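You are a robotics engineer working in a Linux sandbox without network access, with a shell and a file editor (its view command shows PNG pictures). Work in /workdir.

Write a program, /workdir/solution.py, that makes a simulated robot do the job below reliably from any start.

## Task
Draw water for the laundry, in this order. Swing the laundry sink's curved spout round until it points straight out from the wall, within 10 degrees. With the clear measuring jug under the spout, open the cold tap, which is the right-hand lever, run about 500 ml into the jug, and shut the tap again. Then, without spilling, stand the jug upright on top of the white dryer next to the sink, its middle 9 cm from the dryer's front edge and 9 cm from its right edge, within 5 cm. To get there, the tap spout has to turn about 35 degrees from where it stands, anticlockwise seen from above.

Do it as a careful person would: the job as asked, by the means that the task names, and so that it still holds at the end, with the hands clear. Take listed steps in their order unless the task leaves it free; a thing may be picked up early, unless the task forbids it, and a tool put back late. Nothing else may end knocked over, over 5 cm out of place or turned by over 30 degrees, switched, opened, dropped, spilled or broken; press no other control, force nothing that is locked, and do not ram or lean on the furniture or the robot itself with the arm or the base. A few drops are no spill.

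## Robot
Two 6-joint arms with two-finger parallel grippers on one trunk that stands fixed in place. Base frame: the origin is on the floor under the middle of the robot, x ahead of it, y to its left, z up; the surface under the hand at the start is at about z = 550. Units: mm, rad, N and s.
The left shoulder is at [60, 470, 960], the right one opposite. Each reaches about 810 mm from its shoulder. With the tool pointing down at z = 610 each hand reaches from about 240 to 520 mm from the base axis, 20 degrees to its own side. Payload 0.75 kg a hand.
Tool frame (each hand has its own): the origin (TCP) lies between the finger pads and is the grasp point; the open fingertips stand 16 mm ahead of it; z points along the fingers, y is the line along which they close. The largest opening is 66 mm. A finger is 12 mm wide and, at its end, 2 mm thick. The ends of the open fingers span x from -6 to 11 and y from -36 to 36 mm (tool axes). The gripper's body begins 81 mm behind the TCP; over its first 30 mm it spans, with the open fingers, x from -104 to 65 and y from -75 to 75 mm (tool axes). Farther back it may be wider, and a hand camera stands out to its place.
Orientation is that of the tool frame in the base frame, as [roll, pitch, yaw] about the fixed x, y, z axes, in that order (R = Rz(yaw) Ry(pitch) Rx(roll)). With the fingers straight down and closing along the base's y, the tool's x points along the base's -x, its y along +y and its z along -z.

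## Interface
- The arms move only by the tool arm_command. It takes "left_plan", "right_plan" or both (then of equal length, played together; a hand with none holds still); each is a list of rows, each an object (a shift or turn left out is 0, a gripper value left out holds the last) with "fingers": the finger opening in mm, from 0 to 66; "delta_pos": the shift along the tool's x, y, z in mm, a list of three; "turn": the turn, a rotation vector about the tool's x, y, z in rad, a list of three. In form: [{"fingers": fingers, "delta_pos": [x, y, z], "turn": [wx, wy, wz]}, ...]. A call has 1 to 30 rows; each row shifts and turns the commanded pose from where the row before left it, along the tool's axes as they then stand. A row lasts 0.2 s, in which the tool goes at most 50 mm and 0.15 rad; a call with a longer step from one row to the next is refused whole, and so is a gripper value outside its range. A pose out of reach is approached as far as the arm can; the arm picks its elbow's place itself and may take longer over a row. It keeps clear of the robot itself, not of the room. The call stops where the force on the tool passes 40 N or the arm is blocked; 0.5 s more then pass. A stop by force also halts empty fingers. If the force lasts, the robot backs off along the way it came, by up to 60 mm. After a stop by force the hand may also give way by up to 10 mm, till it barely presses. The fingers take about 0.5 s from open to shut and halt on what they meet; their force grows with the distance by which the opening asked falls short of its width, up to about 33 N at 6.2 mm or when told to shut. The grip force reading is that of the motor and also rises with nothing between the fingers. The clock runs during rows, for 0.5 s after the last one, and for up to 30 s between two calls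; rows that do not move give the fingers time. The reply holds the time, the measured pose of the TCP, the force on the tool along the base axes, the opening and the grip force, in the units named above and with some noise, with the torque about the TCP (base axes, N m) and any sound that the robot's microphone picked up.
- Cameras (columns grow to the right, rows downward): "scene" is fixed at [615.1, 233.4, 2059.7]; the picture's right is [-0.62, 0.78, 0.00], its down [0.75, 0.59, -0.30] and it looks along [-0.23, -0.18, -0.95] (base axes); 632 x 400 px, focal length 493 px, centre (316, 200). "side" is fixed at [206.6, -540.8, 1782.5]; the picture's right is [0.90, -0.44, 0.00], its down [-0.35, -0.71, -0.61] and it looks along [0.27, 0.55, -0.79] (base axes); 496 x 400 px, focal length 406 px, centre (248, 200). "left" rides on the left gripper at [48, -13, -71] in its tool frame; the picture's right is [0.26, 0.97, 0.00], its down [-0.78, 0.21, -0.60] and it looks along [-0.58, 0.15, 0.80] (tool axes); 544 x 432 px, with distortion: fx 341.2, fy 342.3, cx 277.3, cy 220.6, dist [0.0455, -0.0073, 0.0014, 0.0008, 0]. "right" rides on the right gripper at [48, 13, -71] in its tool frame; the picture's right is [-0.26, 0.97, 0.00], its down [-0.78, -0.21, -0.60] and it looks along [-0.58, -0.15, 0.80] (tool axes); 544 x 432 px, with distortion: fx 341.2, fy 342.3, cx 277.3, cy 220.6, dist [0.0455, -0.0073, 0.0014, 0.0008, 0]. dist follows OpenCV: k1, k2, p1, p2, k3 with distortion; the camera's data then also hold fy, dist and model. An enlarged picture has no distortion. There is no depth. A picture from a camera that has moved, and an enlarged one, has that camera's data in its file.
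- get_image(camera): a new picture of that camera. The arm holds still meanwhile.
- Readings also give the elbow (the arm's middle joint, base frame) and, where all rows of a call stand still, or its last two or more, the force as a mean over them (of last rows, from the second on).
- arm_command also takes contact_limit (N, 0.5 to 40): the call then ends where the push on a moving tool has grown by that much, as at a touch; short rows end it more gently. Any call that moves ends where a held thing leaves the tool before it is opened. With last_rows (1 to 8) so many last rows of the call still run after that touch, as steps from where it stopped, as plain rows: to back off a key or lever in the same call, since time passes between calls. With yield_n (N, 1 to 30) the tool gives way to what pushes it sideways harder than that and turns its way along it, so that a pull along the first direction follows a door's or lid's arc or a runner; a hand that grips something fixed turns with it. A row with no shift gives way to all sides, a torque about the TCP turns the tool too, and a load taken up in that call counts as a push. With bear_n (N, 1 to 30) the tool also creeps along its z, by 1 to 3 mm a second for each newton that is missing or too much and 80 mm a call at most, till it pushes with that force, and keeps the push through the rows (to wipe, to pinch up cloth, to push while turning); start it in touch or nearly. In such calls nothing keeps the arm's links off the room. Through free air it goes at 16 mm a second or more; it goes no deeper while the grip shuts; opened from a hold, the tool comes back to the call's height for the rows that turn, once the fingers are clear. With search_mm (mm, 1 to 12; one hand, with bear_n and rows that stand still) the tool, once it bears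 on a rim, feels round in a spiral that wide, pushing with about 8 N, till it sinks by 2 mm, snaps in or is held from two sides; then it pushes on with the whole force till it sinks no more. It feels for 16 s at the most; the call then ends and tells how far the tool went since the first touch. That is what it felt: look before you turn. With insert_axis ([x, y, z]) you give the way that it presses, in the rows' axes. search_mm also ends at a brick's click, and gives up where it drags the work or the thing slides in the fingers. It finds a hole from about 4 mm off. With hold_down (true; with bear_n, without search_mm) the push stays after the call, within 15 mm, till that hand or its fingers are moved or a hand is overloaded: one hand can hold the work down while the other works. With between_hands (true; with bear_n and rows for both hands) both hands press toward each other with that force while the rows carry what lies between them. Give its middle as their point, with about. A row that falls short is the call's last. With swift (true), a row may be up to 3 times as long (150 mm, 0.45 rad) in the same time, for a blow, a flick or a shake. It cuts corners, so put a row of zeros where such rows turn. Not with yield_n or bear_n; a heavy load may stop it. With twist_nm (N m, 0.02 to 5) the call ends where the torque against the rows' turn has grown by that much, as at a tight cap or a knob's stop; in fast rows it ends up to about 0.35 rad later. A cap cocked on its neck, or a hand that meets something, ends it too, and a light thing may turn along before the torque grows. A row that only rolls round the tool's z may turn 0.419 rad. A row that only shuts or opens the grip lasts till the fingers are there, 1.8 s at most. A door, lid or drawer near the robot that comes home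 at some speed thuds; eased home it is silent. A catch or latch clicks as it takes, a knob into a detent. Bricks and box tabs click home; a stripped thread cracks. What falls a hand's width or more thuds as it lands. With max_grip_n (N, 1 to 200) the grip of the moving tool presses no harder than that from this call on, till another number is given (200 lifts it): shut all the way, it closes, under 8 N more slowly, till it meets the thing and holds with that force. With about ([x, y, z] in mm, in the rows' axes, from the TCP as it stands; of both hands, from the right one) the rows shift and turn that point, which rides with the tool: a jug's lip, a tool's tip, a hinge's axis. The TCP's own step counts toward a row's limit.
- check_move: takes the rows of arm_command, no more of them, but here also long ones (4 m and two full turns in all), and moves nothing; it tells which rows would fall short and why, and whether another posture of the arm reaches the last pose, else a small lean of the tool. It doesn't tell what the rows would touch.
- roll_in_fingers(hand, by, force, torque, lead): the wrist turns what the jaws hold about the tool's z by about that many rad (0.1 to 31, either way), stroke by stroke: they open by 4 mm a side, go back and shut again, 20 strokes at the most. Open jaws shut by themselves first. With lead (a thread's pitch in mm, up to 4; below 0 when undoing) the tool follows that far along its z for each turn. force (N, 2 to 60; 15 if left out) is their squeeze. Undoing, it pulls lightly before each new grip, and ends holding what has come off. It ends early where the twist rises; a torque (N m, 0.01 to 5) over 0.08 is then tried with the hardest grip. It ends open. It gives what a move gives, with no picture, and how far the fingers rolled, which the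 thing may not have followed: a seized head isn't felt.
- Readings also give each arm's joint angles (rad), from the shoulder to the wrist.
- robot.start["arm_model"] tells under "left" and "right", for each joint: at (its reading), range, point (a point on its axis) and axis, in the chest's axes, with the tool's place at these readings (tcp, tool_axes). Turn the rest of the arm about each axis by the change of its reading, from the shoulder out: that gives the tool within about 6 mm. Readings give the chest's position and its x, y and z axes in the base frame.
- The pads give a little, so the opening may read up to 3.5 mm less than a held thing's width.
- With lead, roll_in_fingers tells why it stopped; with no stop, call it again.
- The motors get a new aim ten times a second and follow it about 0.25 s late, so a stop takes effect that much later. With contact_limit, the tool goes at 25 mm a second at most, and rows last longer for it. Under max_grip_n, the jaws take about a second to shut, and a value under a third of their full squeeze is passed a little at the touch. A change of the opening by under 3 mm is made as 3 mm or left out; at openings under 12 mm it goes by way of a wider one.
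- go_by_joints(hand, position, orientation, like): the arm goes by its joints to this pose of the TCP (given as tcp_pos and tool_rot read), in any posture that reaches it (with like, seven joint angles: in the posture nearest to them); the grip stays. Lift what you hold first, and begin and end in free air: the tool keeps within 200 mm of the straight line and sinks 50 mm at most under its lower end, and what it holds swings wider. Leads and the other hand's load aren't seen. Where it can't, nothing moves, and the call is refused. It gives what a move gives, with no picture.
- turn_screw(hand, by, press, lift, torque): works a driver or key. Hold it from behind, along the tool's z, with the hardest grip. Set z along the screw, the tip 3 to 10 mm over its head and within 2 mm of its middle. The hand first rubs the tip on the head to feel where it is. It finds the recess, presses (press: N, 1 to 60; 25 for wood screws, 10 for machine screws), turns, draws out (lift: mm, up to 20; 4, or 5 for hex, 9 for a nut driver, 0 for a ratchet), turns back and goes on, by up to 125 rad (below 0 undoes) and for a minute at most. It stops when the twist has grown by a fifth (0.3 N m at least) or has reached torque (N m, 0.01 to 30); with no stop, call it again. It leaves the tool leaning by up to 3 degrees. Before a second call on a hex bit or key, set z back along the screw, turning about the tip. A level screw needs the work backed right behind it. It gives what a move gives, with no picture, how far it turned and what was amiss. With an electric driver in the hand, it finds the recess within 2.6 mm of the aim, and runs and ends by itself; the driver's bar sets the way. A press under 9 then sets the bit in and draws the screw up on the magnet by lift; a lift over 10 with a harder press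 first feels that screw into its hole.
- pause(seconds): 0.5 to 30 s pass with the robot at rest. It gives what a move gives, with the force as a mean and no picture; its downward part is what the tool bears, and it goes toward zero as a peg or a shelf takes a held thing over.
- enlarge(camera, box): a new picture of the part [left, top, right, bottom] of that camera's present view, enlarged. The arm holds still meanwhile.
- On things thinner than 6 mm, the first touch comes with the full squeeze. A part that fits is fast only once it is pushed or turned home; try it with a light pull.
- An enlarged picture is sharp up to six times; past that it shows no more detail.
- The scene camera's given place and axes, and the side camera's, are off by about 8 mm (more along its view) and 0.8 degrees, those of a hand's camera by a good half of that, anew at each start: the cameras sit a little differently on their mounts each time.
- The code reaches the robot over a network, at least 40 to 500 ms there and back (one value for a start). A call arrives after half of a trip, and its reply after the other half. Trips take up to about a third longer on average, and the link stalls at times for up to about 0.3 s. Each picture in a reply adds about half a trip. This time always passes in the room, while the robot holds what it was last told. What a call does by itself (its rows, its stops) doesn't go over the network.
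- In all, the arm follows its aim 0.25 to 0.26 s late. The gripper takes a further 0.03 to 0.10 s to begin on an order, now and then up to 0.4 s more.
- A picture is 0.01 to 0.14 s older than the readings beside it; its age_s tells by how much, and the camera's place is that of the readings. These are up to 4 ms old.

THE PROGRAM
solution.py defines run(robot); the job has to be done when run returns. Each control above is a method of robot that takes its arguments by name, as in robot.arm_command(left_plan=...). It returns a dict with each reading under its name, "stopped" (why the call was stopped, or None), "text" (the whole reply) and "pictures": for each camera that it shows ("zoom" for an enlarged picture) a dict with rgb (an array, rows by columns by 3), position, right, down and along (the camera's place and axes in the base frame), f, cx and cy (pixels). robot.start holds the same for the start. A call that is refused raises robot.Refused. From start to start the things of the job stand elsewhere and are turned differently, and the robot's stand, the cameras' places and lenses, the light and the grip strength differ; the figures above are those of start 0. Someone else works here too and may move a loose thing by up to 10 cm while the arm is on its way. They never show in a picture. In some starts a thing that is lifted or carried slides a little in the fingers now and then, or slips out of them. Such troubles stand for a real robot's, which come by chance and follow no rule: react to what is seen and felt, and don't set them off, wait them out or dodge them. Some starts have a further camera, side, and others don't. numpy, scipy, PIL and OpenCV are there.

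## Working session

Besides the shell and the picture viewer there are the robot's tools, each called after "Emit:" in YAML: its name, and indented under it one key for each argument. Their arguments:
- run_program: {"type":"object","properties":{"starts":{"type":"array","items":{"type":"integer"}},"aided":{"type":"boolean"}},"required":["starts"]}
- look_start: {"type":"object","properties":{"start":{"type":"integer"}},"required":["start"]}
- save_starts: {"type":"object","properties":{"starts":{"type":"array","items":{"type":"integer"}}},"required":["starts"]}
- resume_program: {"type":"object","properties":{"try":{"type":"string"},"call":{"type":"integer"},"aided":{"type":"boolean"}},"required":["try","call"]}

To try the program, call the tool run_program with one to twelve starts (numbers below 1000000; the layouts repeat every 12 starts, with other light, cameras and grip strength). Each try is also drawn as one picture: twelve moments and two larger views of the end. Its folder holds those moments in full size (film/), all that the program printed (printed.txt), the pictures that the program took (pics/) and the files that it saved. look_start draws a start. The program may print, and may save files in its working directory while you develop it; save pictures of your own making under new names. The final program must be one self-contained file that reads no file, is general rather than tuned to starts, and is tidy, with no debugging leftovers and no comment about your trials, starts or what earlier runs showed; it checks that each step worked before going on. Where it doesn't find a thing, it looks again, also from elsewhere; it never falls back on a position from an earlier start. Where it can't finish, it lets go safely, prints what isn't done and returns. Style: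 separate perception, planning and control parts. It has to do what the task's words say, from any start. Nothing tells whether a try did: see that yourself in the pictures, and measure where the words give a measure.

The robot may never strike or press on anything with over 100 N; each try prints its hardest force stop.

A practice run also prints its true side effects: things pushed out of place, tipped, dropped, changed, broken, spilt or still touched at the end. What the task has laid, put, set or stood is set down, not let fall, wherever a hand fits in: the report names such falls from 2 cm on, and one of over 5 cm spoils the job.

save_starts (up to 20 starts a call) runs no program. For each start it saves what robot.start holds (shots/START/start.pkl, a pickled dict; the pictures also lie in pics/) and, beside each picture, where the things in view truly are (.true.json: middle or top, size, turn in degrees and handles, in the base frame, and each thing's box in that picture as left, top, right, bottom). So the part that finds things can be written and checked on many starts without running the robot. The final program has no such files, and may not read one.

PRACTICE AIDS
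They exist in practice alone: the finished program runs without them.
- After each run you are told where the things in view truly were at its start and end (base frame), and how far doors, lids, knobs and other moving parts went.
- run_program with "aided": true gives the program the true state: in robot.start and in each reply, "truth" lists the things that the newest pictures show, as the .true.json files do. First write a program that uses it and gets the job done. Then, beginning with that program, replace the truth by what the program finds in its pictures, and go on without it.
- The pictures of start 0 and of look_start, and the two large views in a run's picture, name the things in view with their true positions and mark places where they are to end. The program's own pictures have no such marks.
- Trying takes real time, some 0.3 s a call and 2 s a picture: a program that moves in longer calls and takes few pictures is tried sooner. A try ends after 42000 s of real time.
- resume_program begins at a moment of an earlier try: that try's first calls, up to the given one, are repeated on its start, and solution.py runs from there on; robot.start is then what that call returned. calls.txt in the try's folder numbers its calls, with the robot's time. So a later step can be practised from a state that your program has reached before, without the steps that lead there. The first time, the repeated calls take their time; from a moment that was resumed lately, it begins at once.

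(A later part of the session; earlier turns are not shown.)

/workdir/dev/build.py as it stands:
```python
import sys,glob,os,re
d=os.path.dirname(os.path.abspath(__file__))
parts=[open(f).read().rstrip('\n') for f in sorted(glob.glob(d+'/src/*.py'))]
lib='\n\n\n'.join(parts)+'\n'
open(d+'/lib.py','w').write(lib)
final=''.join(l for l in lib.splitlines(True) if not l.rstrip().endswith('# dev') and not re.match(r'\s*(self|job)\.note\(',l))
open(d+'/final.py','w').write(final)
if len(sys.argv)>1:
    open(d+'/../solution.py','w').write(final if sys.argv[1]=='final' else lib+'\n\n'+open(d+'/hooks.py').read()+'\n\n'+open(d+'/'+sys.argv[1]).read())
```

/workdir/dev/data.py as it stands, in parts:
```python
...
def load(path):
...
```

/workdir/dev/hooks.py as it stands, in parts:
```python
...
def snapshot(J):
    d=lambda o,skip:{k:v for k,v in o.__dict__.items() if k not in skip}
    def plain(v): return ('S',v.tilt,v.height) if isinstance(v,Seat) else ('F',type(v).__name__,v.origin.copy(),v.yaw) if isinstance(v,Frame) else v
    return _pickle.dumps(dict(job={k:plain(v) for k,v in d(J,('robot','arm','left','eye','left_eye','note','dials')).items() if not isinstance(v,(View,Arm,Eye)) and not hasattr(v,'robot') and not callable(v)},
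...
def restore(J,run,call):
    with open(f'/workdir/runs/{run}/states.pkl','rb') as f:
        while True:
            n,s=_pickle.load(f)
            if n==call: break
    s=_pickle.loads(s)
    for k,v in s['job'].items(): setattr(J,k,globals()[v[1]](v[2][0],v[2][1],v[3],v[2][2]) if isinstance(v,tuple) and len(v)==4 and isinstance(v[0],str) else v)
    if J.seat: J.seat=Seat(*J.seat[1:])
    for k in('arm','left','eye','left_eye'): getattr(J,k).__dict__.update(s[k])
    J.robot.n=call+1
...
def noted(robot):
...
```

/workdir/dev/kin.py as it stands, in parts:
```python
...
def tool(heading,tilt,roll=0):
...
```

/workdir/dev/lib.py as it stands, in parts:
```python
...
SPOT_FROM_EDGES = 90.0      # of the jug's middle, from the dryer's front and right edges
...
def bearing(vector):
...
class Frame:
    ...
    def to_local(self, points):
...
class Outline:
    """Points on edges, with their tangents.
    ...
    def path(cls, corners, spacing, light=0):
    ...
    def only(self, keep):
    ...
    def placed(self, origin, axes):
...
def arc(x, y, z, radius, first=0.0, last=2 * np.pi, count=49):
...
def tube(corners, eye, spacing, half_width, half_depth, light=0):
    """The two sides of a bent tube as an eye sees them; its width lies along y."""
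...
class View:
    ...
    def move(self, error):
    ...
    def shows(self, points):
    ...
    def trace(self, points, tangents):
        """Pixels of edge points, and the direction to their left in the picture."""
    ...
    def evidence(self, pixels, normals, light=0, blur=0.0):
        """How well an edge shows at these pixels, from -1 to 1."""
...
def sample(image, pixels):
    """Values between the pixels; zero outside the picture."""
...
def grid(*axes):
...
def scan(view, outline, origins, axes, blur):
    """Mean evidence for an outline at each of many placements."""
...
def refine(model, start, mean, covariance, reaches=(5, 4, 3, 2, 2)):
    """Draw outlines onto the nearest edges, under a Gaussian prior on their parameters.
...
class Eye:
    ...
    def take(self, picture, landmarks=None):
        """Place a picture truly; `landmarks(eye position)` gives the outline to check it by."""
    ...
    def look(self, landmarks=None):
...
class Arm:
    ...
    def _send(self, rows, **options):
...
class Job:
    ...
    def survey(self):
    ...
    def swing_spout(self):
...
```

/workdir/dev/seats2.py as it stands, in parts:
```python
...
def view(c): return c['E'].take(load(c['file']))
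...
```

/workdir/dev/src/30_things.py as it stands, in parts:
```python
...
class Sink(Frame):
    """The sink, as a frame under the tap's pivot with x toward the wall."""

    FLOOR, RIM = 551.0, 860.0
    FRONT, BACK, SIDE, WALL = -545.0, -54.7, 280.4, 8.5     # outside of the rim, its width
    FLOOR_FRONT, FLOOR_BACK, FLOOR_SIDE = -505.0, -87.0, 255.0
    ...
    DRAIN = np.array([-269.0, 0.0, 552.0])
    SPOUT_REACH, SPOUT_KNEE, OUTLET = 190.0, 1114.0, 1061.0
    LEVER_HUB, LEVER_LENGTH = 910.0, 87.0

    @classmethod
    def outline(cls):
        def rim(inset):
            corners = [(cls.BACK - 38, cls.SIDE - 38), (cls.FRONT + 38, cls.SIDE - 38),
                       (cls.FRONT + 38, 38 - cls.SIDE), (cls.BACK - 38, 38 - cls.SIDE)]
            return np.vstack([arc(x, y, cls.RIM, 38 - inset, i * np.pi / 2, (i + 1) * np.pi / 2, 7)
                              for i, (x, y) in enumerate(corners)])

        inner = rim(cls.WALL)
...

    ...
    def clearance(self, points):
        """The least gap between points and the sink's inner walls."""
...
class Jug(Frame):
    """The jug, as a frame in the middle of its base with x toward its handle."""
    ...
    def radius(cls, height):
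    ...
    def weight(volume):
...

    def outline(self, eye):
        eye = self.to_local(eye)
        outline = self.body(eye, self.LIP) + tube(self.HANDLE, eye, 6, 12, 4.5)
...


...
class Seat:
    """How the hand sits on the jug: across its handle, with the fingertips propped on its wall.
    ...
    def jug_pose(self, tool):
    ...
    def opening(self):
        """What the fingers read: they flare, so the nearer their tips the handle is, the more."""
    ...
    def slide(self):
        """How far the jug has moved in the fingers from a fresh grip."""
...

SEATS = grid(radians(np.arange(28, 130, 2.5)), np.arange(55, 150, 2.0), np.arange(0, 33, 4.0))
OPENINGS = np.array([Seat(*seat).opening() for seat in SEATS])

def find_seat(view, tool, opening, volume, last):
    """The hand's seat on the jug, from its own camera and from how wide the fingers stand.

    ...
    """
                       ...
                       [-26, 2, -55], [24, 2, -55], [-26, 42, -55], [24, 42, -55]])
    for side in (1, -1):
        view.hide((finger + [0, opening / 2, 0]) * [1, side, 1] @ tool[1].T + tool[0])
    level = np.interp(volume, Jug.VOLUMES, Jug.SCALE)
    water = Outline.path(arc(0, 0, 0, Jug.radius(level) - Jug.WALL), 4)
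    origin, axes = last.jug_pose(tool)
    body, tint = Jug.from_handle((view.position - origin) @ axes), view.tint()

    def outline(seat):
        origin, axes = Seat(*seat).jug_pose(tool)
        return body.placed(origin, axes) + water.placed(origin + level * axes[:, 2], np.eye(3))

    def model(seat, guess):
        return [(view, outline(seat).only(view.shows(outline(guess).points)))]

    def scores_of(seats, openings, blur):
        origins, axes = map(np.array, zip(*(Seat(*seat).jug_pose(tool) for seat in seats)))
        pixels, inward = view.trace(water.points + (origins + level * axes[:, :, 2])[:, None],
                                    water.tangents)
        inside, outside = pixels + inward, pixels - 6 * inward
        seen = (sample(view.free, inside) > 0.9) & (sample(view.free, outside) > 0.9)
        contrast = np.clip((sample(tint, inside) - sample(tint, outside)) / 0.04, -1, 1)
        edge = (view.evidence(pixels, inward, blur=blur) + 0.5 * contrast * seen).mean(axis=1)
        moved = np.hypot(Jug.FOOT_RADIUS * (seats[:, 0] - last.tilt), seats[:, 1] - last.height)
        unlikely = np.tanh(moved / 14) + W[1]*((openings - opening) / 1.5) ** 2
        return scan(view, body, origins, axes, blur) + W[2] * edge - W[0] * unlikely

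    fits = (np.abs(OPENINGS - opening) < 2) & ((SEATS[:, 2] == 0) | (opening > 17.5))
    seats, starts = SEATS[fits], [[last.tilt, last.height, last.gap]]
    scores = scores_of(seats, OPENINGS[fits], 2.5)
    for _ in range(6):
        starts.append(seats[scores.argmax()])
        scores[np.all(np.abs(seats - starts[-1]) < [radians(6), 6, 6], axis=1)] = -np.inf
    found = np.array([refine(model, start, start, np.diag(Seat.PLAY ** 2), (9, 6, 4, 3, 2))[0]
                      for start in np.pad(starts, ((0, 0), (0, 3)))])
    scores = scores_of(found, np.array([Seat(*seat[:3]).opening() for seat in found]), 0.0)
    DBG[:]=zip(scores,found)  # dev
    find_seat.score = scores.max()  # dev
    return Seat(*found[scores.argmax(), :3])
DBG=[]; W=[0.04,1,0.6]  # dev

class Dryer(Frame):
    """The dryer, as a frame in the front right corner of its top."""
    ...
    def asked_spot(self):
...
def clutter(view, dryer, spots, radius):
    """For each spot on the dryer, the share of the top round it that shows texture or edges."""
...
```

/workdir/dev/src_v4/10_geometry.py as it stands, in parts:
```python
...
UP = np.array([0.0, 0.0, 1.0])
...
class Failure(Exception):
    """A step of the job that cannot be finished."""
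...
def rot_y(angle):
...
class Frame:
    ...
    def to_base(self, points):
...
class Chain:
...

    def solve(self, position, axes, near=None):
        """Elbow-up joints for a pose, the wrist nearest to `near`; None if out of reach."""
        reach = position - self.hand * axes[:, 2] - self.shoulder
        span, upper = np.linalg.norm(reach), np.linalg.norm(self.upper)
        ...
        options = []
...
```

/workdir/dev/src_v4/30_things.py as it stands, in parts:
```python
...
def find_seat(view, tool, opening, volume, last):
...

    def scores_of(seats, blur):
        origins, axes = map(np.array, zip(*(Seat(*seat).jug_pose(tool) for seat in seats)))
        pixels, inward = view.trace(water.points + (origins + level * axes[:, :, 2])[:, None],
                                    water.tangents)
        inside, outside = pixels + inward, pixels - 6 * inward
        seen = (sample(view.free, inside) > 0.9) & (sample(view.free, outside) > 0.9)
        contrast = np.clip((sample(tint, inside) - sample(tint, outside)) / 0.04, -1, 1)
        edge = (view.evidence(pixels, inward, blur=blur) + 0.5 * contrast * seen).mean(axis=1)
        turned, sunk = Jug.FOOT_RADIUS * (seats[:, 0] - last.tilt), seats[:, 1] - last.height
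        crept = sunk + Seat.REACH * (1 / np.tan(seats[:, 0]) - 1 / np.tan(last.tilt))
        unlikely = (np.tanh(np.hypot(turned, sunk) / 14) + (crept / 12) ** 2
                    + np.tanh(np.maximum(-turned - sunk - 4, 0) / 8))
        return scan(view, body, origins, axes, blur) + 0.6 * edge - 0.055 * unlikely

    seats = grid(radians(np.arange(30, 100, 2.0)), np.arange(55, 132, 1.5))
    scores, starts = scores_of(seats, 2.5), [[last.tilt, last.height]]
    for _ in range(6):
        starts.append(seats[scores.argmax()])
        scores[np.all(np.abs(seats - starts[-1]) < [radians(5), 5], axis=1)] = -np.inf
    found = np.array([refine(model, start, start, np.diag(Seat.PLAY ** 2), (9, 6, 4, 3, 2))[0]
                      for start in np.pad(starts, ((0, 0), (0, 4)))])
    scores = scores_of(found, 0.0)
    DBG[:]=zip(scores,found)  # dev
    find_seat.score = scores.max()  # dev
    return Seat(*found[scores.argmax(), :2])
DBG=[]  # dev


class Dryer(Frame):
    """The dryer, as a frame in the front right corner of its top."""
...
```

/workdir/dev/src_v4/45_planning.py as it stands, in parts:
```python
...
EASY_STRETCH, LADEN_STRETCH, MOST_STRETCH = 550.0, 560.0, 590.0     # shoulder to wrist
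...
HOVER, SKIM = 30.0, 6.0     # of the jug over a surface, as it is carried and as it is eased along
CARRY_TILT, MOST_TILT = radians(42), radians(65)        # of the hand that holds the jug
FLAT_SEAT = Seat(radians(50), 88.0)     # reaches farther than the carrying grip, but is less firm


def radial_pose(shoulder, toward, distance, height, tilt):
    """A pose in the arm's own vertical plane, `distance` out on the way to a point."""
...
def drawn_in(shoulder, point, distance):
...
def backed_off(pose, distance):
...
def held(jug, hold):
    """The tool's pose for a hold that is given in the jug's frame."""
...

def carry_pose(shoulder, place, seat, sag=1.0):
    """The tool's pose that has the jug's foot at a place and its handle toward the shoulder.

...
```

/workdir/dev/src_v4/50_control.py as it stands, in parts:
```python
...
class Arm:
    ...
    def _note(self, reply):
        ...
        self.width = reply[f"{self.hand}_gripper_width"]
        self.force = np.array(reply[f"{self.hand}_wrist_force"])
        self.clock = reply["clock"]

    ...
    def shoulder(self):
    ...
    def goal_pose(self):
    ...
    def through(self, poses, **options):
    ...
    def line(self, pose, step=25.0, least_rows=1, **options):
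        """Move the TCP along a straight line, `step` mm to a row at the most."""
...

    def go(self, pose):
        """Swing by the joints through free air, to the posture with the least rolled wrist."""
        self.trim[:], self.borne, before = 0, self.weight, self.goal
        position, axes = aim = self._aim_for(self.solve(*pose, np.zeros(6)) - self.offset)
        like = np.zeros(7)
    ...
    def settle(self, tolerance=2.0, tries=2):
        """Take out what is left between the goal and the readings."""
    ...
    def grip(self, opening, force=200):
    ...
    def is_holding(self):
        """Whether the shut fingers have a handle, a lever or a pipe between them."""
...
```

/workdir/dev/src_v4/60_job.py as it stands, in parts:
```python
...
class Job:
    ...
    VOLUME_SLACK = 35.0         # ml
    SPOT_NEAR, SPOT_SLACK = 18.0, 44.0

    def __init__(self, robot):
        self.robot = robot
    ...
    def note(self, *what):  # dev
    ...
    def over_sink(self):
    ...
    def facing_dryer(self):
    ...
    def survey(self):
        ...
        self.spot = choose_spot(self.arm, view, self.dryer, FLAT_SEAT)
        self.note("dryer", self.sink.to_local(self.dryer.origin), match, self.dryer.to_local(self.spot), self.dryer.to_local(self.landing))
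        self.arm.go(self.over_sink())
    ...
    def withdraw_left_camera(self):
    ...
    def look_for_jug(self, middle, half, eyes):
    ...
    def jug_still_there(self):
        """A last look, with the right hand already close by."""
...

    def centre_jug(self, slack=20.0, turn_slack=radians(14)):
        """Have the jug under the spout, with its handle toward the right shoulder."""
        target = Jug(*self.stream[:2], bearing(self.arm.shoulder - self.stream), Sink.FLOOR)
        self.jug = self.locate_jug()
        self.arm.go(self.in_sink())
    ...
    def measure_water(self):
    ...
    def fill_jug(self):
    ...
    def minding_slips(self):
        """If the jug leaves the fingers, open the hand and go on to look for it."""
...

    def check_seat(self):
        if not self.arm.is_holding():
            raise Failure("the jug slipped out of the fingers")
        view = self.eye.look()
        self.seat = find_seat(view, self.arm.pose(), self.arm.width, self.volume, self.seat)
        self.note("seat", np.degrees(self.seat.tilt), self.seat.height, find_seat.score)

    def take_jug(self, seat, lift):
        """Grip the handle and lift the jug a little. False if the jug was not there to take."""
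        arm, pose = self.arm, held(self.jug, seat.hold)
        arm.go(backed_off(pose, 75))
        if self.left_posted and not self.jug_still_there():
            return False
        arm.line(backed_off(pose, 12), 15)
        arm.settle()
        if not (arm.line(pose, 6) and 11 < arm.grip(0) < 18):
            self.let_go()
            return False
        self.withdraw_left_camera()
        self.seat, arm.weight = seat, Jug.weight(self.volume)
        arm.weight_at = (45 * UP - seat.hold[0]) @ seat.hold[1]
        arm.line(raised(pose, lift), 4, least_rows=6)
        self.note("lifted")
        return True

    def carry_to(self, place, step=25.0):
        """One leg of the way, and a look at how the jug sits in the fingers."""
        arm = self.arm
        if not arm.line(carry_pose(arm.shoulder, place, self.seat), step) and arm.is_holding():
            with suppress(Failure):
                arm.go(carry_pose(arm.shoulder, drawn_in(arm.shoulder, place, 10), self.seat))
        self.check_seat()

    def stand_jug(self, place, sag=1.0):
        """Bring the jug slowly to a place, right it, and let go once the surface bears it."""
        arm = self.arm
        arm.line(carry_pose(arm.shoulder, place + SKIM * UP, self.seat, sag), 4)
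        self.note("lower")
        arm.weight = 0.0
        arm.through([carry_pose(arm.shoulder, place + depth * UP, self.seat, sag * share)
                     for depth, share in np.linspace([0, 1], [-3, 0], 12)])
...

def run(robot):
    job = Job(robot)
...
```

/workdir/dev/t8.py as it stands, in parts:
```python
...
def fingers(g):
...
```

View /workdir/dev/m.png

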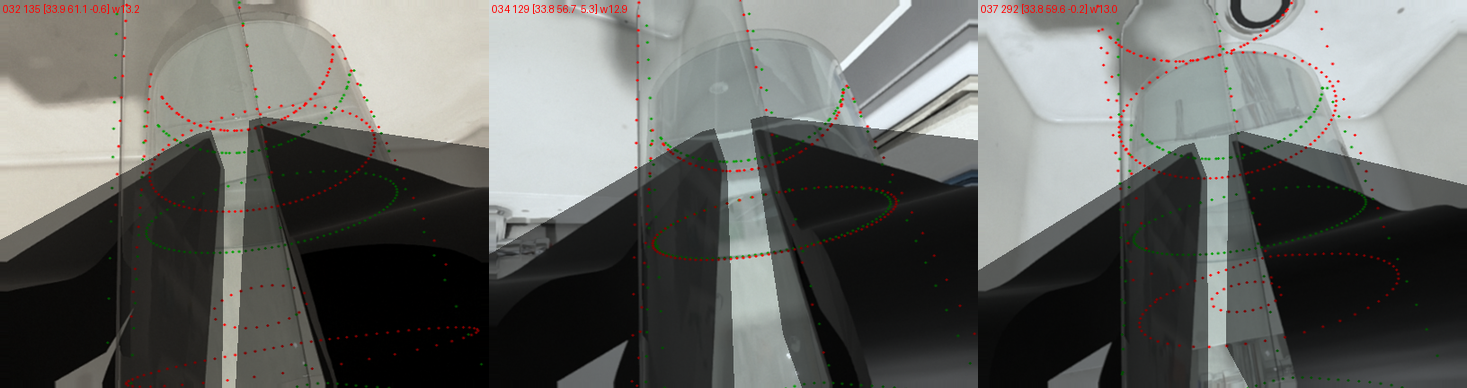

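```bash
cd /workdir/dev; python3 - <<'E'
p='src/30_things.py'; s=open(p).read()
a=s.index('    @classmethod\n    def from_handle'); b=s.index('    def outline(self, eye):\n        eye = self.to_local(eye)')
s=s[:a]+'''    @classmethod
    def from_handle(cls, eye):
        """What an eye close behind the handle sees."""
        root = arc(0, 0, 0, 1, count=25)[:, [2, 0, 1]] * [0, 11, 4.3] + [58.5, 0, 132]
        return (cls.body(eye, cls.LIP) + Outline.path(root, 2.5)
                + tube(cls.HANDLE[-2:] - [1, 0, 0], eye, 5, 11.3, 4.5))

'''+s[b:]
a=s.index('    level = np.interp(volume, Jug.VOLUMES, Jug.SCALE)\n    water'); b=s.index('    fits = ')
s=s[:a]+'''    origin, axes = last.jug_pose(tool)
    body, tint = Jug.from_handle((view.position - origin) @ axes), view.tint()
    level = np.interp(volume, Jug.VOLUMES, Jug.SCALE)
    facing = bearing(axes[:, 0])
    surface = Outline.path(arc(0, 0, 0, Jug.radius(level) - Jug.WALL, facing + 1.3, facing + 5), 5)
    foot = Outline.path(arc(0, 0, Jug.BOTTOM, Jug.FOOT_RADIUS - Jug.WALL, -1.6, 1.6), 5)

    def water(seat):
        """The border of the tinted part: the near side of the foot, the far side of the surface."""
        origin, axes = Seat(*seat).jug_pose(tool)
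        return foot.placed(origin, axes) + surface.placed(origin + level * axes[:, 2], np.eye(3))

    def outline(seat):
        return body.placed(*Seat(*seat).jug_pose(tool)) + water(seat)

    def model(seat, guess):
        return [(view, outline(seat).only(view.shows(outline(guess).points)))]

    def scores_of(seats, openings, blur):
        origins, axes = map(np.array, zip(*(Seat(*seat).jug_pose(tool) for seat in seats)))
        borders = [water(seat) for seat in seats]
        pixels, inward = view.trace(np.array([border.points for border in borders]),
                                    np.array([border.tangents for border in borders]))
        inside, outside = pixels + 2 * inward, pixels - 6 * inward
        seen = (sample(view.free, inside) > 0.9) & (sample(view.free, outside) > 0.9)
        contrast = np.clip((sample(tint, inside) - sample(tint, outside)) / W[3], -1, 1)
        edge = (view.evidence(pixels, inward, blur=blur) + W[4] * contrast * seen).mean(axis=1)
        moved = np.hypot(Jug.FOOT_RADIUS * (seats[:, 0] - last.tilt), seats[:, 1] - last.height)
        unlikely = np.tanh(moved / 14) + W[1]*((openings - opening) / 1.5) ** 2
        return scan(view, body, origins, axes, blur) + W[2] * edge - W[0] * unlikely

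'''+s[b:]
s=s.replace("W=[0.04,1,0.6]","W=[0.04,1,0.4,0.04,0.5]")
open(p,'w').write(s)
E
python3 build.py; sed -i 's/Pool(8)/Pool(2)/' t34.py; time python3 t34.py > o.txt; wc -l o.txt; head -40 o.txt
```

```text
16 o.txt
271 firm mean [-0.1 -1.5  0.3] sd [1.1 2.6 2. ] time 1.5173016920000002 0.35874087009963085
032_start106 218 true [ 75.3 128.4   2.4] got [ 67.7 123.7   0.5] w 20.4 lean 24 
034_start106 228 true [ 87.6 145.3  23.9] got [ 86.1 137.6  20.7] w 21.9 lean 53 
034_start106 230 true [104.6 145.9  24.4] got [112.9 128.5  30.3] w 21.9 lean 43 
034_start106 234 true [115.1 143.   31.1] got [ 30.3 116.6  29.9] w 21.6 lean 46 
034_start106 238 true [119.2 148.6  29.3] got [120.  140.9  28.9] w 21.9 lean 43 
034_start106 240 true [119.9 149.6  30.5] got [119.6 142.3  27.3] w 21.9 lean 43 
034_start106 242 true [143.7 154.4  36.9] got [ 27.7 130.9  28.4] w 21.6 lean 68 
037_start106 132 true [ 81.8 132.9  11.9] got [ 82.3 125.9   8.5] w 20.4 lean 48 
037_start106 134 true [109.8 134.1  21.1] got [115.7  98.1  22.9] w 19.5 lean 68 
037_start13 446 true [ 95.6 108.8  25.9] got [98.7 78.7 32. ] w 20.6 lean 61 
037_start13 448 true [121.3 112.9  24.7] got [96.8 77.  31.5] w 20.5 lean 79 
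038_start106 190 true [33.6 83.3  4.1] got [39.5 75.6  4.4] w 14.7 lean 0 
038_start106 266 true [36.8 64.   0.8] got [37.8 56.9  1.3] w 13.2 lean 0 
038_start13 270 true [26.6 74.3  0.5] got [28.8 67.2  1.2] w 12.8 lean 0 
038_start13 468 true [ 76.2 115.3   5.6] got [ 69.3 113.4   3.3] w 17.9 lean 42 
real	1m12.702s
user	1m37.539s
sys	0m2.234s
```

```bash
cd /workdir/dev; python3 t32.py "[('037_start13',446),('037_start13',448),('037_start106',134),('034_start106',234),('038_start13',468),('034_start106',230)]"
```

```text
037_start13 446 [ 95.6 108.8  25.9] [(np.float64(0.192), [99.0, 79.0, 32.0, -0.0, 0.0, -2.0]), (np.float64(0.186), [101.0, 75.0, 32.0, -0.0, 0.0, -1.0]), (np.float64(0.162), [103.0, 67.0, 32.0, -0.0, -0.0, -1.0]), (np.float64(0.159), [78.0, 105.0, 31.0, -0.0, -2.0, -1.0]), (np.float64(0.154), [85.0, 97.0, 31.0, 0.0, -2.0, -1.0]), (np.float64(0.13), [66.0, 123.0, 9.0, 0.0, -1.0, 0.0]), (np.float64(-0.928), [34.0, 59.0, -1.0, 1.0, -0.0, -2.0])]
037_start13 448 [121.3 112.9  24.7] [(np.float64(0.078), [64.0, 120.0, 6.0, -1.0, -1.0, -1.0]), (np.float64(0.074), [52.0, 121.0, 5.0, -1.0, -1.0, 1.0]), (np.float64(0.069), [60.0, 128.0, 4.0, -1.0, -1.0, -1.0]), (np.float64(0.065), [53.0, 118.0, 28.0, -2.0, -0.0, -1.0]), (np.float64(0.057), [49.0, 129.0, 6.0, -1.0, 0.0, -0.0]), (np.float64(0.048), [60.0, 128.0, 12.0, -1.0, -0.0, -1.0]), (np.float64(-0.857), [35.0, 62.0, -0.0, 1.0, 0.0, -2.0])]
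037_start106 134 [109.8 134.1  21.1] [(np.float64(0.085), [113.0, 105.0, 26.0, 0.0, -1.0, 1.0]), (np.float64(0.073), [125.0, 92.0, 27.0, -1.0, 3.0, -0.0]), (np.float64(0.072), [111.0, 111.0, 22.0, 0.0, 1.0, -1.0]), (np.float64(0.07), [117.0, 94.0, 23.0, -0.0, 1.0, -0.0]), (np.float64(0.064), [115.0, 101.0, 22.0, 0.0, 1.0, -0.0]), (np.float64(0.057), [120.0, 116.0, 26.0, -0.0, 1.0, -0.0]), (np.float64(-0.736), [35.0, 63.0, -1.0, 0.0, -1.0, 0.0])]
034_start106 234 [115.1 143.   31.1] [(np.float64(0.175), [30.0, 117.0, 29.0, -0.0, -0.0, -2.0]), (np.float64(0.167), [32.0, 113.0, 32.0, -0.0, -1.0, -2.0]), (np.float64(0.141), [36.0, 101.0, 32.0, -0.0, -1.0, -1.0]), (np.float64(0.132), [37.0, 98.0, 33.0, -0.0, -1.0, -2.0]), (np.float64(0.119), [44.0, 84.0, 32.0, -0.0, -1.0, -0.0]), (np.float64(0.112), [28.0, 125.0, 29.0, -0.0, -1.0, -1.0]), (np.float64(-1.105), [35.0, 62.0, -0.0, -1.0, -1.0, -0.0])]
038_start13 468 [ 76.2 115.3   5.6] [(np.float64(0.234), [69.0, 113.0, 3.0, 1.0, -0.0, 0.0]), (np.float64(0.223), [68.0, 115.0, 10.0, 1.0, -2.0, 0.0]), (np.float64(0.215), [85.0, 95.0, 21.0, 1.0, -1.0, 1.0]), (np.float64(0.201), [77.0, 105.0, 13.0, 1.0, -1.0, 0.0]), (np.float64(0.195), [83.0, 102.0, 13.0, 1.0, -0.0, -1.0]), (np.float64(0.186), [71.0, 111.0, 21.0, 1.0, -2.0, -0.0]), (np.float64(-0.416), [35.0, 59.0, -2.0, 0.0, -0.0, 0.0])]
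034_start106 230 [104.6 145.9  24.4] [(np.float64(0.095), [114.0, 126.0, 31.0, -1.0, 1.0, -1.0]), (np.float64(0.093), [103.0, 141.0, 24.0, -1.0, 0.0, -0.0]), (np.float64(0.085), [113.0, 132.0, 27.0, -0.0, 0.0, -0.0]), (np.float64(0.084), [105.0, 136.0, 29.0, 1.0, 0.0, 1.0]), (np.float64(0.076), [110.0, 136.0, 24.0, -0.0, 0.0, -0.0]), (np.float64(0.068), [109.0, 129.0, 23.0, 0.0, 0.0, 0.0]), (np.float64(-1.249), [34.0, 61.0, 1.0, -0.0, 0.0, 0.0])]
```

View /workdir/dev/m.png

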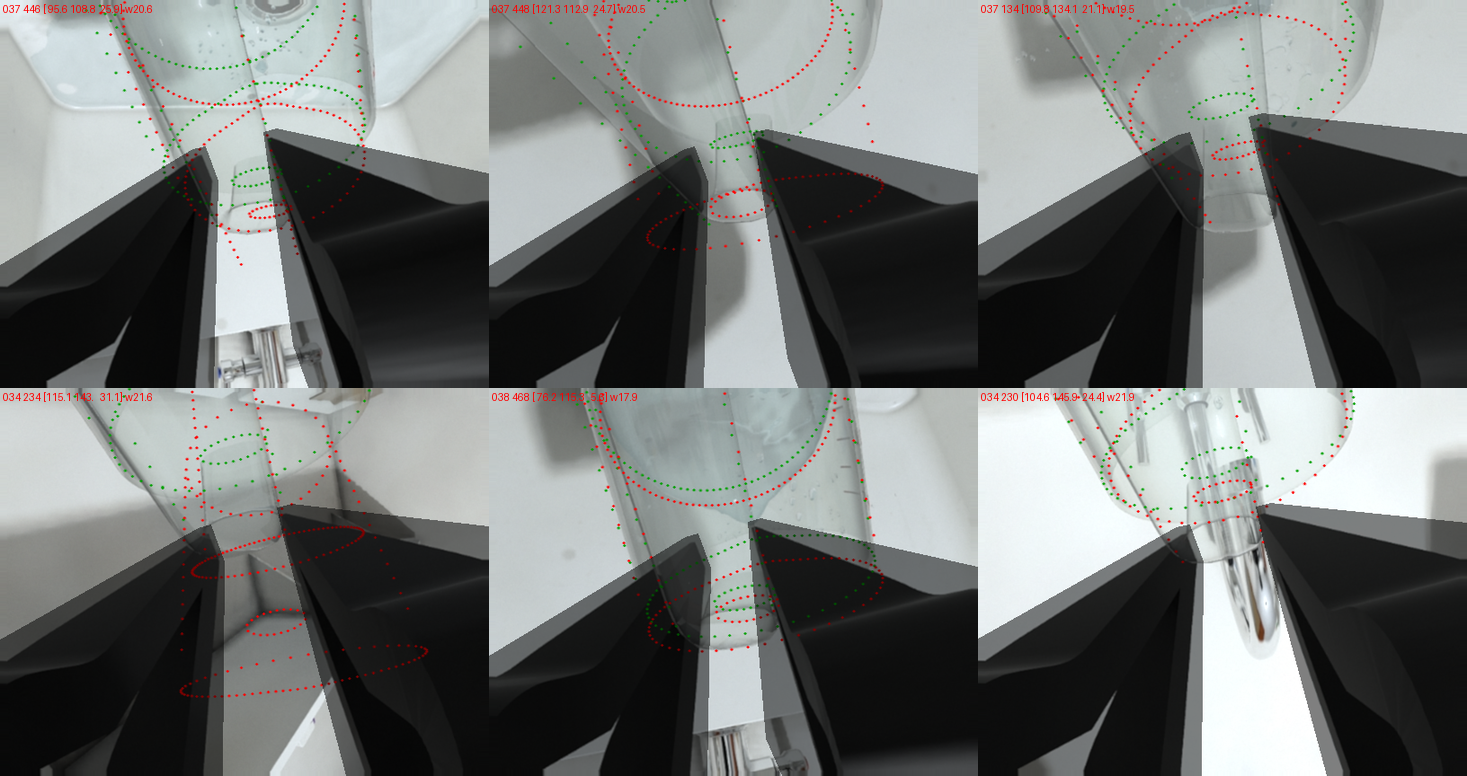

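```bash
cd /workdir/dev; python3 - <<'E'
import re
def sub(s,a,b,n=1):
    assert s.count(a)>=1,a
    return s.replace(a,b) if n==0 else s.replace(a,b,n)
def between(s,a,b,new):
    i=s.index(a); j=s.index(b,i) if b else len(s)
    return s[:i]+new+s[j:]
# things
p='src/30_things.py'; s=open(p).read()
s=between(s,'SEATS = grid','def find_seat','''HANGING = Seat(radians(110), 125.0, 20.0)   # the fingertips have only the handle's top corner
HANGING_OPENING = 17.3


''')
s=between(s,'    def scores_of(seats, openings, blur):','DBG=[]','''    def scores_of(seats, blur):
        origins, axes = map(np.array, zip(*(Seat(*seat).jug_pose(tool) for seat in seats)))
        borders = [water(seat) for seat in seats]
        pixels, inward = view.trace(np.array([border.points for border in borders]),
                                    np.array([border.tangents for border in borders]))
        inside, outside = pixels + 2 * inward, pixels - 6 * inward
        seen = (sample(view.free, inside) > 0.9) & (sample(view.free, outside) > 0.9)
        contrast = np.clip((sample(tint, inside) - sample(tint, outside)) / 0.04, -1, 1)
        edge = (view.evidence(pixels, inward, blur=blur) + 0.5 * contrast * seen).mean(axis=1)
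        moved = np.hypot(Jug.FOOT_RADIUS * (seats[:, 0] - last.tilt), seats[:, 1] - last.height)
        unlikely = np.tanh(moved / 14) + (misfit(seats) / 1.5) ** 2
        return scan(view, body, origins, axes, blur) + 0.4 * edge - 0.04 * unlikely

    def misfit(seats):
        return np.abs([Seat(*seat[:2]).opening() - opening for seat in seats])

    seats = grid(radians(np.arange(28, 90, 2.5)), np.arange(55, 126, 2.0))
    seats = seats[misfit(seats) <= misfit(seats).min() + 2]
    scores, starts = scores_of(seats, 2.5), [[last.tilt, last.height]]
    for _ in range(4):
        starts.append(seats[scores.argmax()])
        scores[np.all(np.abs(seats - starts[-1]) < [radians(6), 6], axis=1)] = -np.inf
    found = np.array([refine(model, start, start, np.diag(Seat.PLAY ** 2), (9, 6, 4, 3, 2))[0]
                      for start in np.pad(starts, ((0, 0), (0, 4)))])
    scores = scores_of(found, 0.0)
    DBG[:]=zip(scores,found)  # dev
    find_seat.score = scores.max()  # dev
    return Seat(*found[scores.argmax(), :2])
''')
s=sub(s,"DBG=[]; W=[0.04,1,0.4,0.04,0.5]  # dev","DBG=[]; find_seat.score=0.  # dev")
s=sub(s,'''    SPOUT_REACH, SPOUT_KNEE''','''    DIAGONAL = radians(-140)        # toward the front right corner
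    SPOUT_REACH, SPOUT_KNEE''')
s=sub(s,'''    @classmethod
    def radius(cls, height):''','''    @classmethod
    def at(cls, point, yaw):
        return cls(point[0], point[1], yaw, point[2])

    def raised(self, height):
        return self.at(self.origin + height * UP, self.yaw)

    @classmethod
    def radius(cls, height):''')
open(p,'w').write(s)
# geometry
p='src/10_geometry.py'; s=open(p).read()
s=sub(s,'''    def solve(self, position, axes, near=None):
        """Elbow-up joints for a pose, the wrist nearest to `near`; None if out of reach."""''','''    def solve(self, position, axes, near=None, sides=(1, -1)):
        """Elbow-up joints for a pose; None if it is out of reach.

        Of the `sides` to which the wrist may bend, the one that is nearest to `near` is taken.
        """''')
s=sub(s,"for side in (1, -1):\n            pitch","for side in sides:\n            pitch")
open(p,'w').write(s)
# control
p='src/50_control.py'; s=open(p).read()
s=sub(s,'''    def solve(self, position, axes, near=None):
        q = self.chain.solve(position - self.shift, axes, self.joints if near is None else near)
''','''    def solve(self, position, axes, near, sides=(1, -1)):
        q = self.chain.solve(position - self.shift, axes, near, sides)
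''')
s=sub(s,"    def go(self, pose):","    def go(self, pose, sides=(1, -1)):")
s=sub(s,"self.solve(*pose, np.zeros(6)) - self.offset","self.solve(*pose, np.zeros(6), sides) - self.offset")
s=sub(s,'''        self.force = np.array(reply[f"{self.hand}_wrist_force"])
''','''        self.squeeze = reply[f"{self.hand}_finger_force"]
        self.force = np.array(reply[f"{self.hand}_wrist_force"])  # dev
''')
open(p,'w').write(s)
# planning
p='src/45_planning.py'; s=open(p).read()
s=sub(s,"CARRY_TILT, MOST_TILT = radians(42), radians(65)        # of the hand that holds the jug\n","CARRY_TILT, MOST_TILT = radians(42), radians(65)        # of the hand that holds the jug\nMOST_LEAN = radians(45)                                 # of a jug that hangs by its handle\n")
s=between(s,'def carry_pose',None,'''def facing(shoulder, point):
    """The jug at a point, with its handle toward the shoulder."""
    return Jug.at(point, bearing(shoulder - point))


def carry_pose(jug, seat, sag=1.0):
    """The tool's pose that has the jug at a place.

    A jug that has swung in the fingers cannot be righted in the air: it keeps a lean about the
    far edge of its foot, which `sag` takes down to nothing once that edge is on a surface.
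    """
    lean = sag * np.clip(seat.tilt - CARRY_TILT, 0.0, MOST_LEAN)
    position, axes = Seat(min(seat.tilt, lean + MOST_TILT), seat.height, seat.gap).hold
    edge = np.array([-Jug.FOOT_RADIUS, 0.0, 0.0])
    return held(jug, (edge + rot_y(-lean) @ (position - edge), rot_y(-lean) @ axes))


def footing(tool, seat, level):
    """The place and the sag of a held jug whose foot is down on a surface; None if it is not."""
    yaw = bearing(-tool[1][:, 2])
    for sag in np.linspace(0, 0.5, 11):
        point = tool[0] - carry_pose(Jug(0, 0, yaw), seat, sag)[0]
        if point[2] < level + SKIM:
            return Jug(*point[:2], yaw, level), sag
    return None


def choose_spot(arm, view, dryer, seat):
    """The asked place on the dryer, or the nearest that is well clear and in easy reach."""
    from_edges = np.arange(Jug.FOOT_RADIUS, SPOT_FROM_EDGES + 30, 2.0)
    spots = dryer.to_base(grid(from_edges, from_edges, [0.0]))
    poses = [carry_pose(facing(arm.shoulder, spot), seat, sag=0) for spot in spots]
    stretch = np.array([arm.chain.stretch(position - arm.shift, axes) for position, axes in poses])
    costs = (np.linalg.norm(spots - dryer.asked_spot(), axis=1)
             + 3 * np.maximum(stretch - LADEN_STRETCH, 0)
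             + 3000 * clutter(view, dryer, spots, Jug.FOOT_RADIUS + 20))
    return facing(arm.shoulder, spots[costs.argmin()])


def way_out_of_sink(shoulder, jug):
    """Straight up in short legs, then drawn in far enough to rise clear of the spout."""
    inner = Jug.at(radial_pose(shoulder, jug.origin, 445, Sink.RIM, 0.0)[0], jug.yaw)
    return ([jug.raised(height) for height in (50, 75, 100, 125)]
            + [inner.raised(-80), inner.raised(70)])


def way_to_spot(shoulder, start, spot):
    """High over the sink's rim, then lower as the arm stretches out."""
    start, end = start.origin, drawn_in(shoulder, spot.origin, 7) + HOVER * UP
    return [facing(shoulder, np.r_[(start + (end - start) * share)[:2], height])
            for share, height in ((0.4, start[2]), (0.8, start[2] - 12), (1.0, end[2]))]
''')
open(p,'w').write(s)
# job
p='src/60_job.py'; s=open(p).read()
s=sub(s,"self.dryer.to_local(self.spot), self.dryer.to_local(self.landing))","self.dryer.to_local(self.spot.origin), self.dryer.to_local(self.landing.origin))")
s=sub(s,'''    def centre_jug(self, slack=20.0, turn_slack=radians(14)):
        """Have the jug under the spout, with its handle toward the right shoulder."""
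        target = Jug(*self.stream[:2], bearing(self.arm.shoulder - self.stream), Sink.FLOOR)
''','''    def on_floor(self, point):
        """The jug with its handle along the diagonal, where the hand has room and a bent wrist."""
        return Jug(*point[:2], self.sink.yaw + Sink.DIAGONAL, Sink.FLOOR)

    def centre_jug(self, slack=20.0, turn_slack=radians(11)):
        """Have the jug under the spout, with its handle ready for the right hand."""
        target = self.on_floor(self.stream)
''')
s=between(s,'    def check_seat(self):','def run(robot)','''    def check_seat(self):
        """Feel and see how the jug sits in the fingers."""
        arm = self.arm
        if arm.reply["stopped"] or arm.squeeze < self.FIRM_SQUEEZE:
            arm.grip(0)
        if not arm.is_holding():
            raise Failure("the jug slipped out of the fingers")
        if self.seat is HANGING or arm.width > HANGING_OPENING:
            self.seat = HANGING
        else:
            self.seat = find_seat(self.eye.look(), arm.pose(), arm.width, self.volume, self.seat)
        self.note("seat", np.degrees(self.seat.tilt), self.seat.height, find_seat.score)

    def take_jug(self, seat, lift):
        """Grip the handle and lift the jug a little. False if the jug was not there to take."""
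        arm, pose = self.arm, held(self.jug, seat.hold)
        arm.go(backed_off(pose, 75), sides=[1])
        if self.left_posted and not self.jug_still_there():
            return False
        arm.line(backed_off(pose, 12), 15)
        arm.settle()
        if not (arm.line(pose, 6) and 11 < arm.grip(0) < HANGING_OPENING):
            self.let_go()
            return False
        self.withdraw_left_camera()
        self.seat, arm.weight = seat, Jug.weight(self.volume)
        arm.weight_at = (45 * UP - seat.hold[0]) @ seat.hold[1]
        arm.line(raised(pose, lift), 4, least_rows=6)
        self.note("lifted")
        self.check_seat()
        return True

    def carry_to(self, place):
        """One leg of the way, by the joints if their friction stops a straight move."""
        arm = self.arm
        if not arm.line(carry_pose(place, self.seat), 20):
            self.check_seat()
            if self.seat is not HANGING:
                with suppress(Failure):
                    arm.go(carry_pose(Jug.at(drawn_in(arm.shoulder, place.origin, 10), place.yaw),
                                      self.seat), sides=[1])
        self.check_seat()

    def stand_jug(self, place, sag=1.0):
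        """Bring the jug slowly to a place, right it, and let go once the surface bears it."""
        arm = self.arm
        arm.line(carry_pose(place.raised(SKIM), self.seat, sag), 4)
        self.note("lower")
        arm.weight = 0.0
        arm.through([carry_pose(place.raised(-3 * share), self.seat, sag * (1 - share))
                     for share in np.linspace(0, 1, 14)])
        for depth in (3, 10, 18, 26, 34):
            lowered = arm.line(carry_pose(place.raised(-depth), self.seat, 0), 6, 3)
            self.note("rest")
            if lowered and arm.pose()[0][2] > arm.goal_pose()[0][2] - 4:
                break
        if arm.is_holding():
            self.jug = place
        self.let_go()

    def let_go(self):
        self.seat, self.arm.weight = None, 0.0
        self.arm.grip(66)
        self.note("released")
        self.arm.line(raised(backed_off(self.arm.goal_pose(), 40), 55), 16)

    def put_down(self):
        """Stand the jug where its foot is down, or else take it back to the sink's floor."""
        arm = self.arm
        in_sink = self.sink.clearance(arm.pose()[0][None]) > 100
        found = footing(arm.pose(), self.seat, Sink.FLOOR if in_sink else Dryer.TOP)
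        if found and (in_sink or self.dryer.to_local(found[0].origin)[:2].min() > Jug.FOOT_RADIUS):
            self.stand_jug(*found)
            return
        if not in_sink:
            arm.go(carry_pose(way_out_of_sink(arm.shoulder, self.jug)[-1], self.seat), sides=[1])
        upright = self.seat.tilt < CARRY_TILT + radians(10)
        place = self.on_floor(self.stream if upright else self.sink.to_base(Sink.MIDDLE))
        self.carry_to(place.raised(HOVER))
        self.stand_jug(place)

    def carry_to_dryer(self, allowed_slide):
        """One try at it. A jug that slides too far in the fingers is put down to be taken anew."""
        rise = way_out_of_sink(self.arm.shoulder, self.jug)
        with self.minding_slips():
            if not self.take_jug(Seat(), 25):
                return
            for place in rise + way_to_spot(self.arm.shoulder, rise[-1], self.landing):
                if self.seat is HANGING or (place in rise and self.seat.slide() > allowed_slide):
                    self.put_down()
                    return
                self.carry_to(place)
            if self.seat is HANGING:
                self.put_down()
            else:
                self.stand_jug(self.landing)

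    def locate_jug_on_dryer(self):
        for pose in self.facing_dryer():
            self.arm.go(pose)
            jug = self.look_for_jug(self.spot.origin, 80, [self.eye])
            if jug:
                return jug
        raise Failure("the jug was not seen standing on the dryer")

    def ease_to_spot(self):
        """Look where the jug stands on the dryer, and skim it along the top if it is short."""
        for retries in (3, 2, 1, 0):
            seen = self.locate_jug_on_dryer()
            self.note("placed", self.dryer.to_local(seen.origin), self.dryer.to_local(self.jug.origin))
            if not retries or np.linalg.norm(seen.origin - self.spot.origin) < self.SPOT_NEAR:
                return seen
            if np.linalg.norm(seen.origin - self.jug.origin) > self.SPOT_NEAR:
                self.jug = seen
            with self.minding_slips():
                if self.take_jug(FLAT_SEAT, SKIM):
                    self.stand_jug(self.spot, sag=0)

    def deliver_jug(self):
        for attempt in range(6):
            if attempt or np.linalg.norm(self.jug.origin - self.stream) > 30:
                self.measure_water()
                self.fill_jug()
                self.centre_jug(35.0, radians(15))
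            self.carry_to_dryer(12.0 * (1 + attempt))
            if self.sink.to_local(self.arm.pose()[0])[1] > Sink.SIDE - 60:
                break
        else:
            raise Failure("the handle gave no firm hold")
        middles = self.ease_to_spot().to_base([[0, 0, 0], [Jug.MIDDLE, 0, 0]])
        miss = np.linalg.norm(middles - self.dryer.asked_spot(), axis=1).max()
        if miss > self.SPOT_SLACK:
            raise Failure(f"the jug stands {miss:.0f} mm from its place")
        self.arm.go(self.over_sink())

    # When a step fails

    def give_up(self):
        """Stand a held jug on a surface, let go and draw both hands back."""
        if self.seat and self.arm.is_holding():
            self.put_down()
        else:
            self.let_go()
        if self.sink:
            self.arm.go(self.over_sink())
            self.withdraw_left_camera()


''')
s=sub(s,"    SPOT_NEAR, SPOT_SLACK = 18.0, 44.0\n","    SPOT_NEAR, SPOT_SLACK = 18.0, 44.0\n    FIRM_SQUEEZE = 12.0         # N\n")
open(p,'w').write(s)
p='src/30_things.py'; s=open(p).read()
s=sub(s,"    DIAGONAL = radians(-140)        # toward the front right corner\n","    MIDDLE, DIAGONAL = np.array([-254.0, 20.0, FLOOR]), radians(-140)   # room to right a jug\n")
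open(p,'w').write(s)
E
grep -n "arm.solve\|self.solve\|left.solve" src/*.py; sed -i "s/plain(v): return ('S',v.tilt,v.height)/plain(v): return ('S',v.tilt,v.height,v.gap)/; s/isinstance(v,tuple) and len(v)==4 and isinstance(v\[0\],str)/isinstance(v,tuple) and v[0]=='F'/" hooks.py; python3 build.py x_full.py; python3 -c "import lib"; time python3 t34.py > o.txt; cat o.txt | grep -v "got \[.* w \(1[789]\|2\)"
```

```text
src/50_control.py:101:            path.append(self.solve(position, axes, path[-1]))
src/50_control.py:117:        position, axes = aim = self._aim_for(self.solve(*pose, np.zeros(6), sides) - self.offset)
271 firm mean [ 0.2 -1.9 -0.8] sd [1.2 2.5 2.1] time 0.3173739 0.26122395180073815
037_start13 193 true [36.9 63.5  2.6] got [43.9 54.8  0. ] w 13.3 lean 1 
038_start106 519 true [36.8 65.3  0.1] got [37.7 57.9  0. ] w 13.5 lean 3 
038_start13 270 true [26.6 74.3  0.5] got [28.8 67.2  0. ] w 12.8 lean 0 
038_start13 486 true [ 96.2 115.1  -0.1] got [ 87.1 114.6   0. ] w 16.0 lean 53 
038_start13 488 true [ 99.  114.9  -0.5] got [ 86.9 115.8   0. ] w 15.7 lean 55 
real	0m53.706s
user	1m11.309s
sys	0m1.585s
```

```bash
cd /workdir/dev; cat > x_fault.py <<'E'
def run(robot):
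    P=_json.load(open('/workdir/dev/exp.json'))
    r,J=noted(robot); arm=J.arm; J.survey(); J.swing_spout(); J.fill_jug(); out=open('exp.txt','w')
    def say(tag):
        t=r.truth['measuring jug']; s=J.seat
        print(f"  {tag} #{r.n-1} {arm.clock:.0f}s lean {t['tilt']} foot {t['foot_top_z'][0]:.0f} at {J.sink.to_local(t['centre'])[:2].round()} yaw {t['yaw']:.0f} w={arm.width} seat {'-' if s is None else f'{np.degrees(s.tilt):.0f}/{s.height:.0f}'} {'STOP' if arm.reply['stopped'] else ''}",file=out,flush=True)
    note=J.note; st={}
    def loud(*w):
        note(*w)
        if st.get('on') and w[0] in('seat','lower','rest','released'): say(w[0])
    J.note=loud; carry=J.carry_to
    def faulty(place):
        st['leg']+=1
        if st['leg']==st['at']:
            arm._send([{'fingers':st['open']}]+[{}]*st['rows']+[{'fingers':0}]); say('fault'); st['on']=True
        carry(place)
    J.carry_to=faulty
    for i,(at,opening,rows) in enumerate(P):
        st.update(leg=0,at=at,open=opening,rows=rows,on=False)
        try:
            if i: J.measure_water(); print(f'  left {J.volume:.0f} ml',file=out,flush=True); J.fill_jug(); J.centre_jug(35.0,radians(15))
            print('case',at,opening,rows,file=out,flush=True)
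            J.carry_to_dryer(12.0); say('end')
            if J.sink.to_local(arm.pose()[0])[1]>Sink.SIDE-60: return
        except Failure as e: print('fail',e,file=out,flush=True); return
E
echo '[[1,20,0],[2,20,0],[3,20,0],[4,20,0],[5,20,0],[6,19,0]]' > exp.json; python3 build.py x_fault.py
```

```text
(no output)
```

Emit:
run_program:
  starts: [13]
  aided: true

```text
start 13: the program ran to its end; ended at 306 s after 265 calls; force stops 3, the hardest at 40 N; side effects: none; picture: runs/039_start13/film.png
truly, at the start (base frame, mm): tap spout middle [733.0, -175.0, 1130.0], turned to -35.0 degrees (shut 0.0, open 60.0); measuring jug middle [596.0, -230.0, 622.0], turned 1.0 degrees; tumble dryer top top [535.0, 460.0, 850.0], turned -90.0 degrees; tumble dryer program dial middle [236.0, 465.0, 776.0], turned to 0.0 degrees (shut 0.0, open 315.0); lint roller middle [614.0, 320.0, 1446.0], turned -96.0 degrees; hand towel middle [552.0, 598.0, 861.0], its own corners [[401.0, 700.0, 853.0], [399.0, 693.0, 859.0], [397.0, 685.0, 864.0], [415.0, 699.0, 870.0]], 26% lying open
truly, at the end (base frame, mm): tap spout middle [719.0, -222.0, 1130.0], turned to 1.7 degrees (shut 0.0, open 60.0); measuring jug middle [541.0, -205.0, 622.0], turned -138.0 degrees; tumble dryer top top [535.0, 460.0, 850.0], turned -90.0 degrees; hand towel middle [552.0, 298.0, 861.0], its own corners [[401.0, 400.0, 853.0], [399.0, 393.0, 859.0], [396.0, 385.0, 864.0], [415.0, 399.0, 870.0]], 26% lying open; cold tap middle [797.0, -284.0, 931.0], turned to -0.0 degrees (shut 0.0, open 85.0); plug middle [815.0, 0.0, 873.0], turned -90.0 degrees; hot tap middle [797.0, -156.0, 931.0], turned to 0.0 degrees (shut 0.0, open 85.0)
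truly, parts that move: tap spout turns from 0 (shut) to 60 (open) degrees: -35 at the start, -35 to 1.7 on the way, 1.7 at the end; tumble dryer program dial turns from 0 (shut) to 315 (open) degrees: 0 at the start, 0 to 0 on the way, 0 at the end; hot tap turns from 0 (shut) to 85 (open) degrees: 0 at the start, 0 to 0 on the way, 0 at the end; cold tap turns from 0 (shut) to 85 (open) degrees: 0 at the start, 0 to 27.3 on the way, -0 at the end
STOP 82 lead stopped in row 8 (right hand): the force on the tool passed its limit at 40 N (the readings are from after the stop); the commanded pose is now the measured one
STOP 132 lever stopped in row 7 (right hand): the force on the tool passed its limit at 40 N (the readings are from after the stop); the commanded pose is now the measured one
STOP 254 rest stopped in row 4 (right hand): the force on the tool passed its limit at 40 N (the readings are from after the stop); the commanded pose is now the measured one
```

```bash
cd /workdir; cat runs/039*/exp.txt
```

```text
case 1 20 0
  fault #159 176s lean 0 foot 550 at [-193.   -8.] yaw -138 w=13.8 seat 33/60 
  seat #161 177s lean 2 foot 557 at [-201.   -8.] yaw -138 w=13.8 seat 35/90 
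  seat #163 178s lean 1 foot 572 at [-202.  -14.] yaw -140 w=13.8 seat 34/90 
  lower #164 181s lean 1 foot 558 at [-193.  -13.] yaw -140 w=13.8 seat 34/90 
  rest #166 186s lean 1 foot 549 at [-195.  -12.] yaw -140 w=13.8 seat 34/90 
  released #167 187s lean 0 foot 550 at [-194.  -12.] yaw -140 w=65.9 seat - 
  end #168 189s lean 0 foot 550 at [-194.  -12.] yaw -140 w=65.9 seat - 
  left 480 ml
case 2 20 0
  fault #203 224s lean 0 foot 550 at [-187.   -5.] yaw -139 w=19.5 seat 34/62 
  seat #204 225s lean 2 foot 560 at [-193.   -8.] yaw -140 w=19.4 seat 110/125 
  lower #206 233s lean 4 foot 580 at [-181.   -2.] yaw -140 w=18.6 seat 110/125 
  rest #208 238s lean 3 foot 547 at [-200.  -14.] yaw -140 w=18.6 seat 110/125 
  released #209 240s lean 0 foot 550 at [-200.  -13.] yaw -140 w=65.9 seat - 
  end #210 241s lean 0 foot 550 at [-200.  -13.] yaw -140 w=65.9 seat - 
  left 484 ml
case 3 20 0
  fault #247 280s lean 4 foot 548 at [-199.  -11.] yaw -139 w=21.8 seat 35/62 
  seat #248 281s lean 16 foot 543 at [-212.  -22.] yaw -139 w=21.9 seat 110/125 
  seat #249 283s lean 24 foot 582 at [-200.   68.] yaw -140 w=21.8 seat 110/125 
  lower #250 285s lean 27 foot 554 at [-202.   66.] yaw -140 w=21.6 seat 110/125 
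  rest #252 289s lean 2 foot 548 at [-255.   20.] yaw -139 w=21.8 seat 110/125 
  rest #253 290s lean 3 foot 547 at [-256.   20.] yaw -139 w=21.8 seat 110/125 
  rest #254 291s lean 6 foot 544 at [-258.   17.] yaw -139 w=21.8 seat 110/125 STOP
  rest #255 293s lean 4 foot 545 at [-256.   18.] yaw -139 w=21.8 seat 110/125 
  rest #256 294s lean 3 foot 547 at [-251.   18.] yaw -138 w=21.8 seat 110/125 
  released #257 295s lean 0 foot 550 at [-251.   20.] yaw -138 w=65.8 seat - 
  end #258 297s lean 0 foot 550 at [-251.   20.] yaw -138 w=65.8 seat - 
fail the left hand's camera does not show the sink
```

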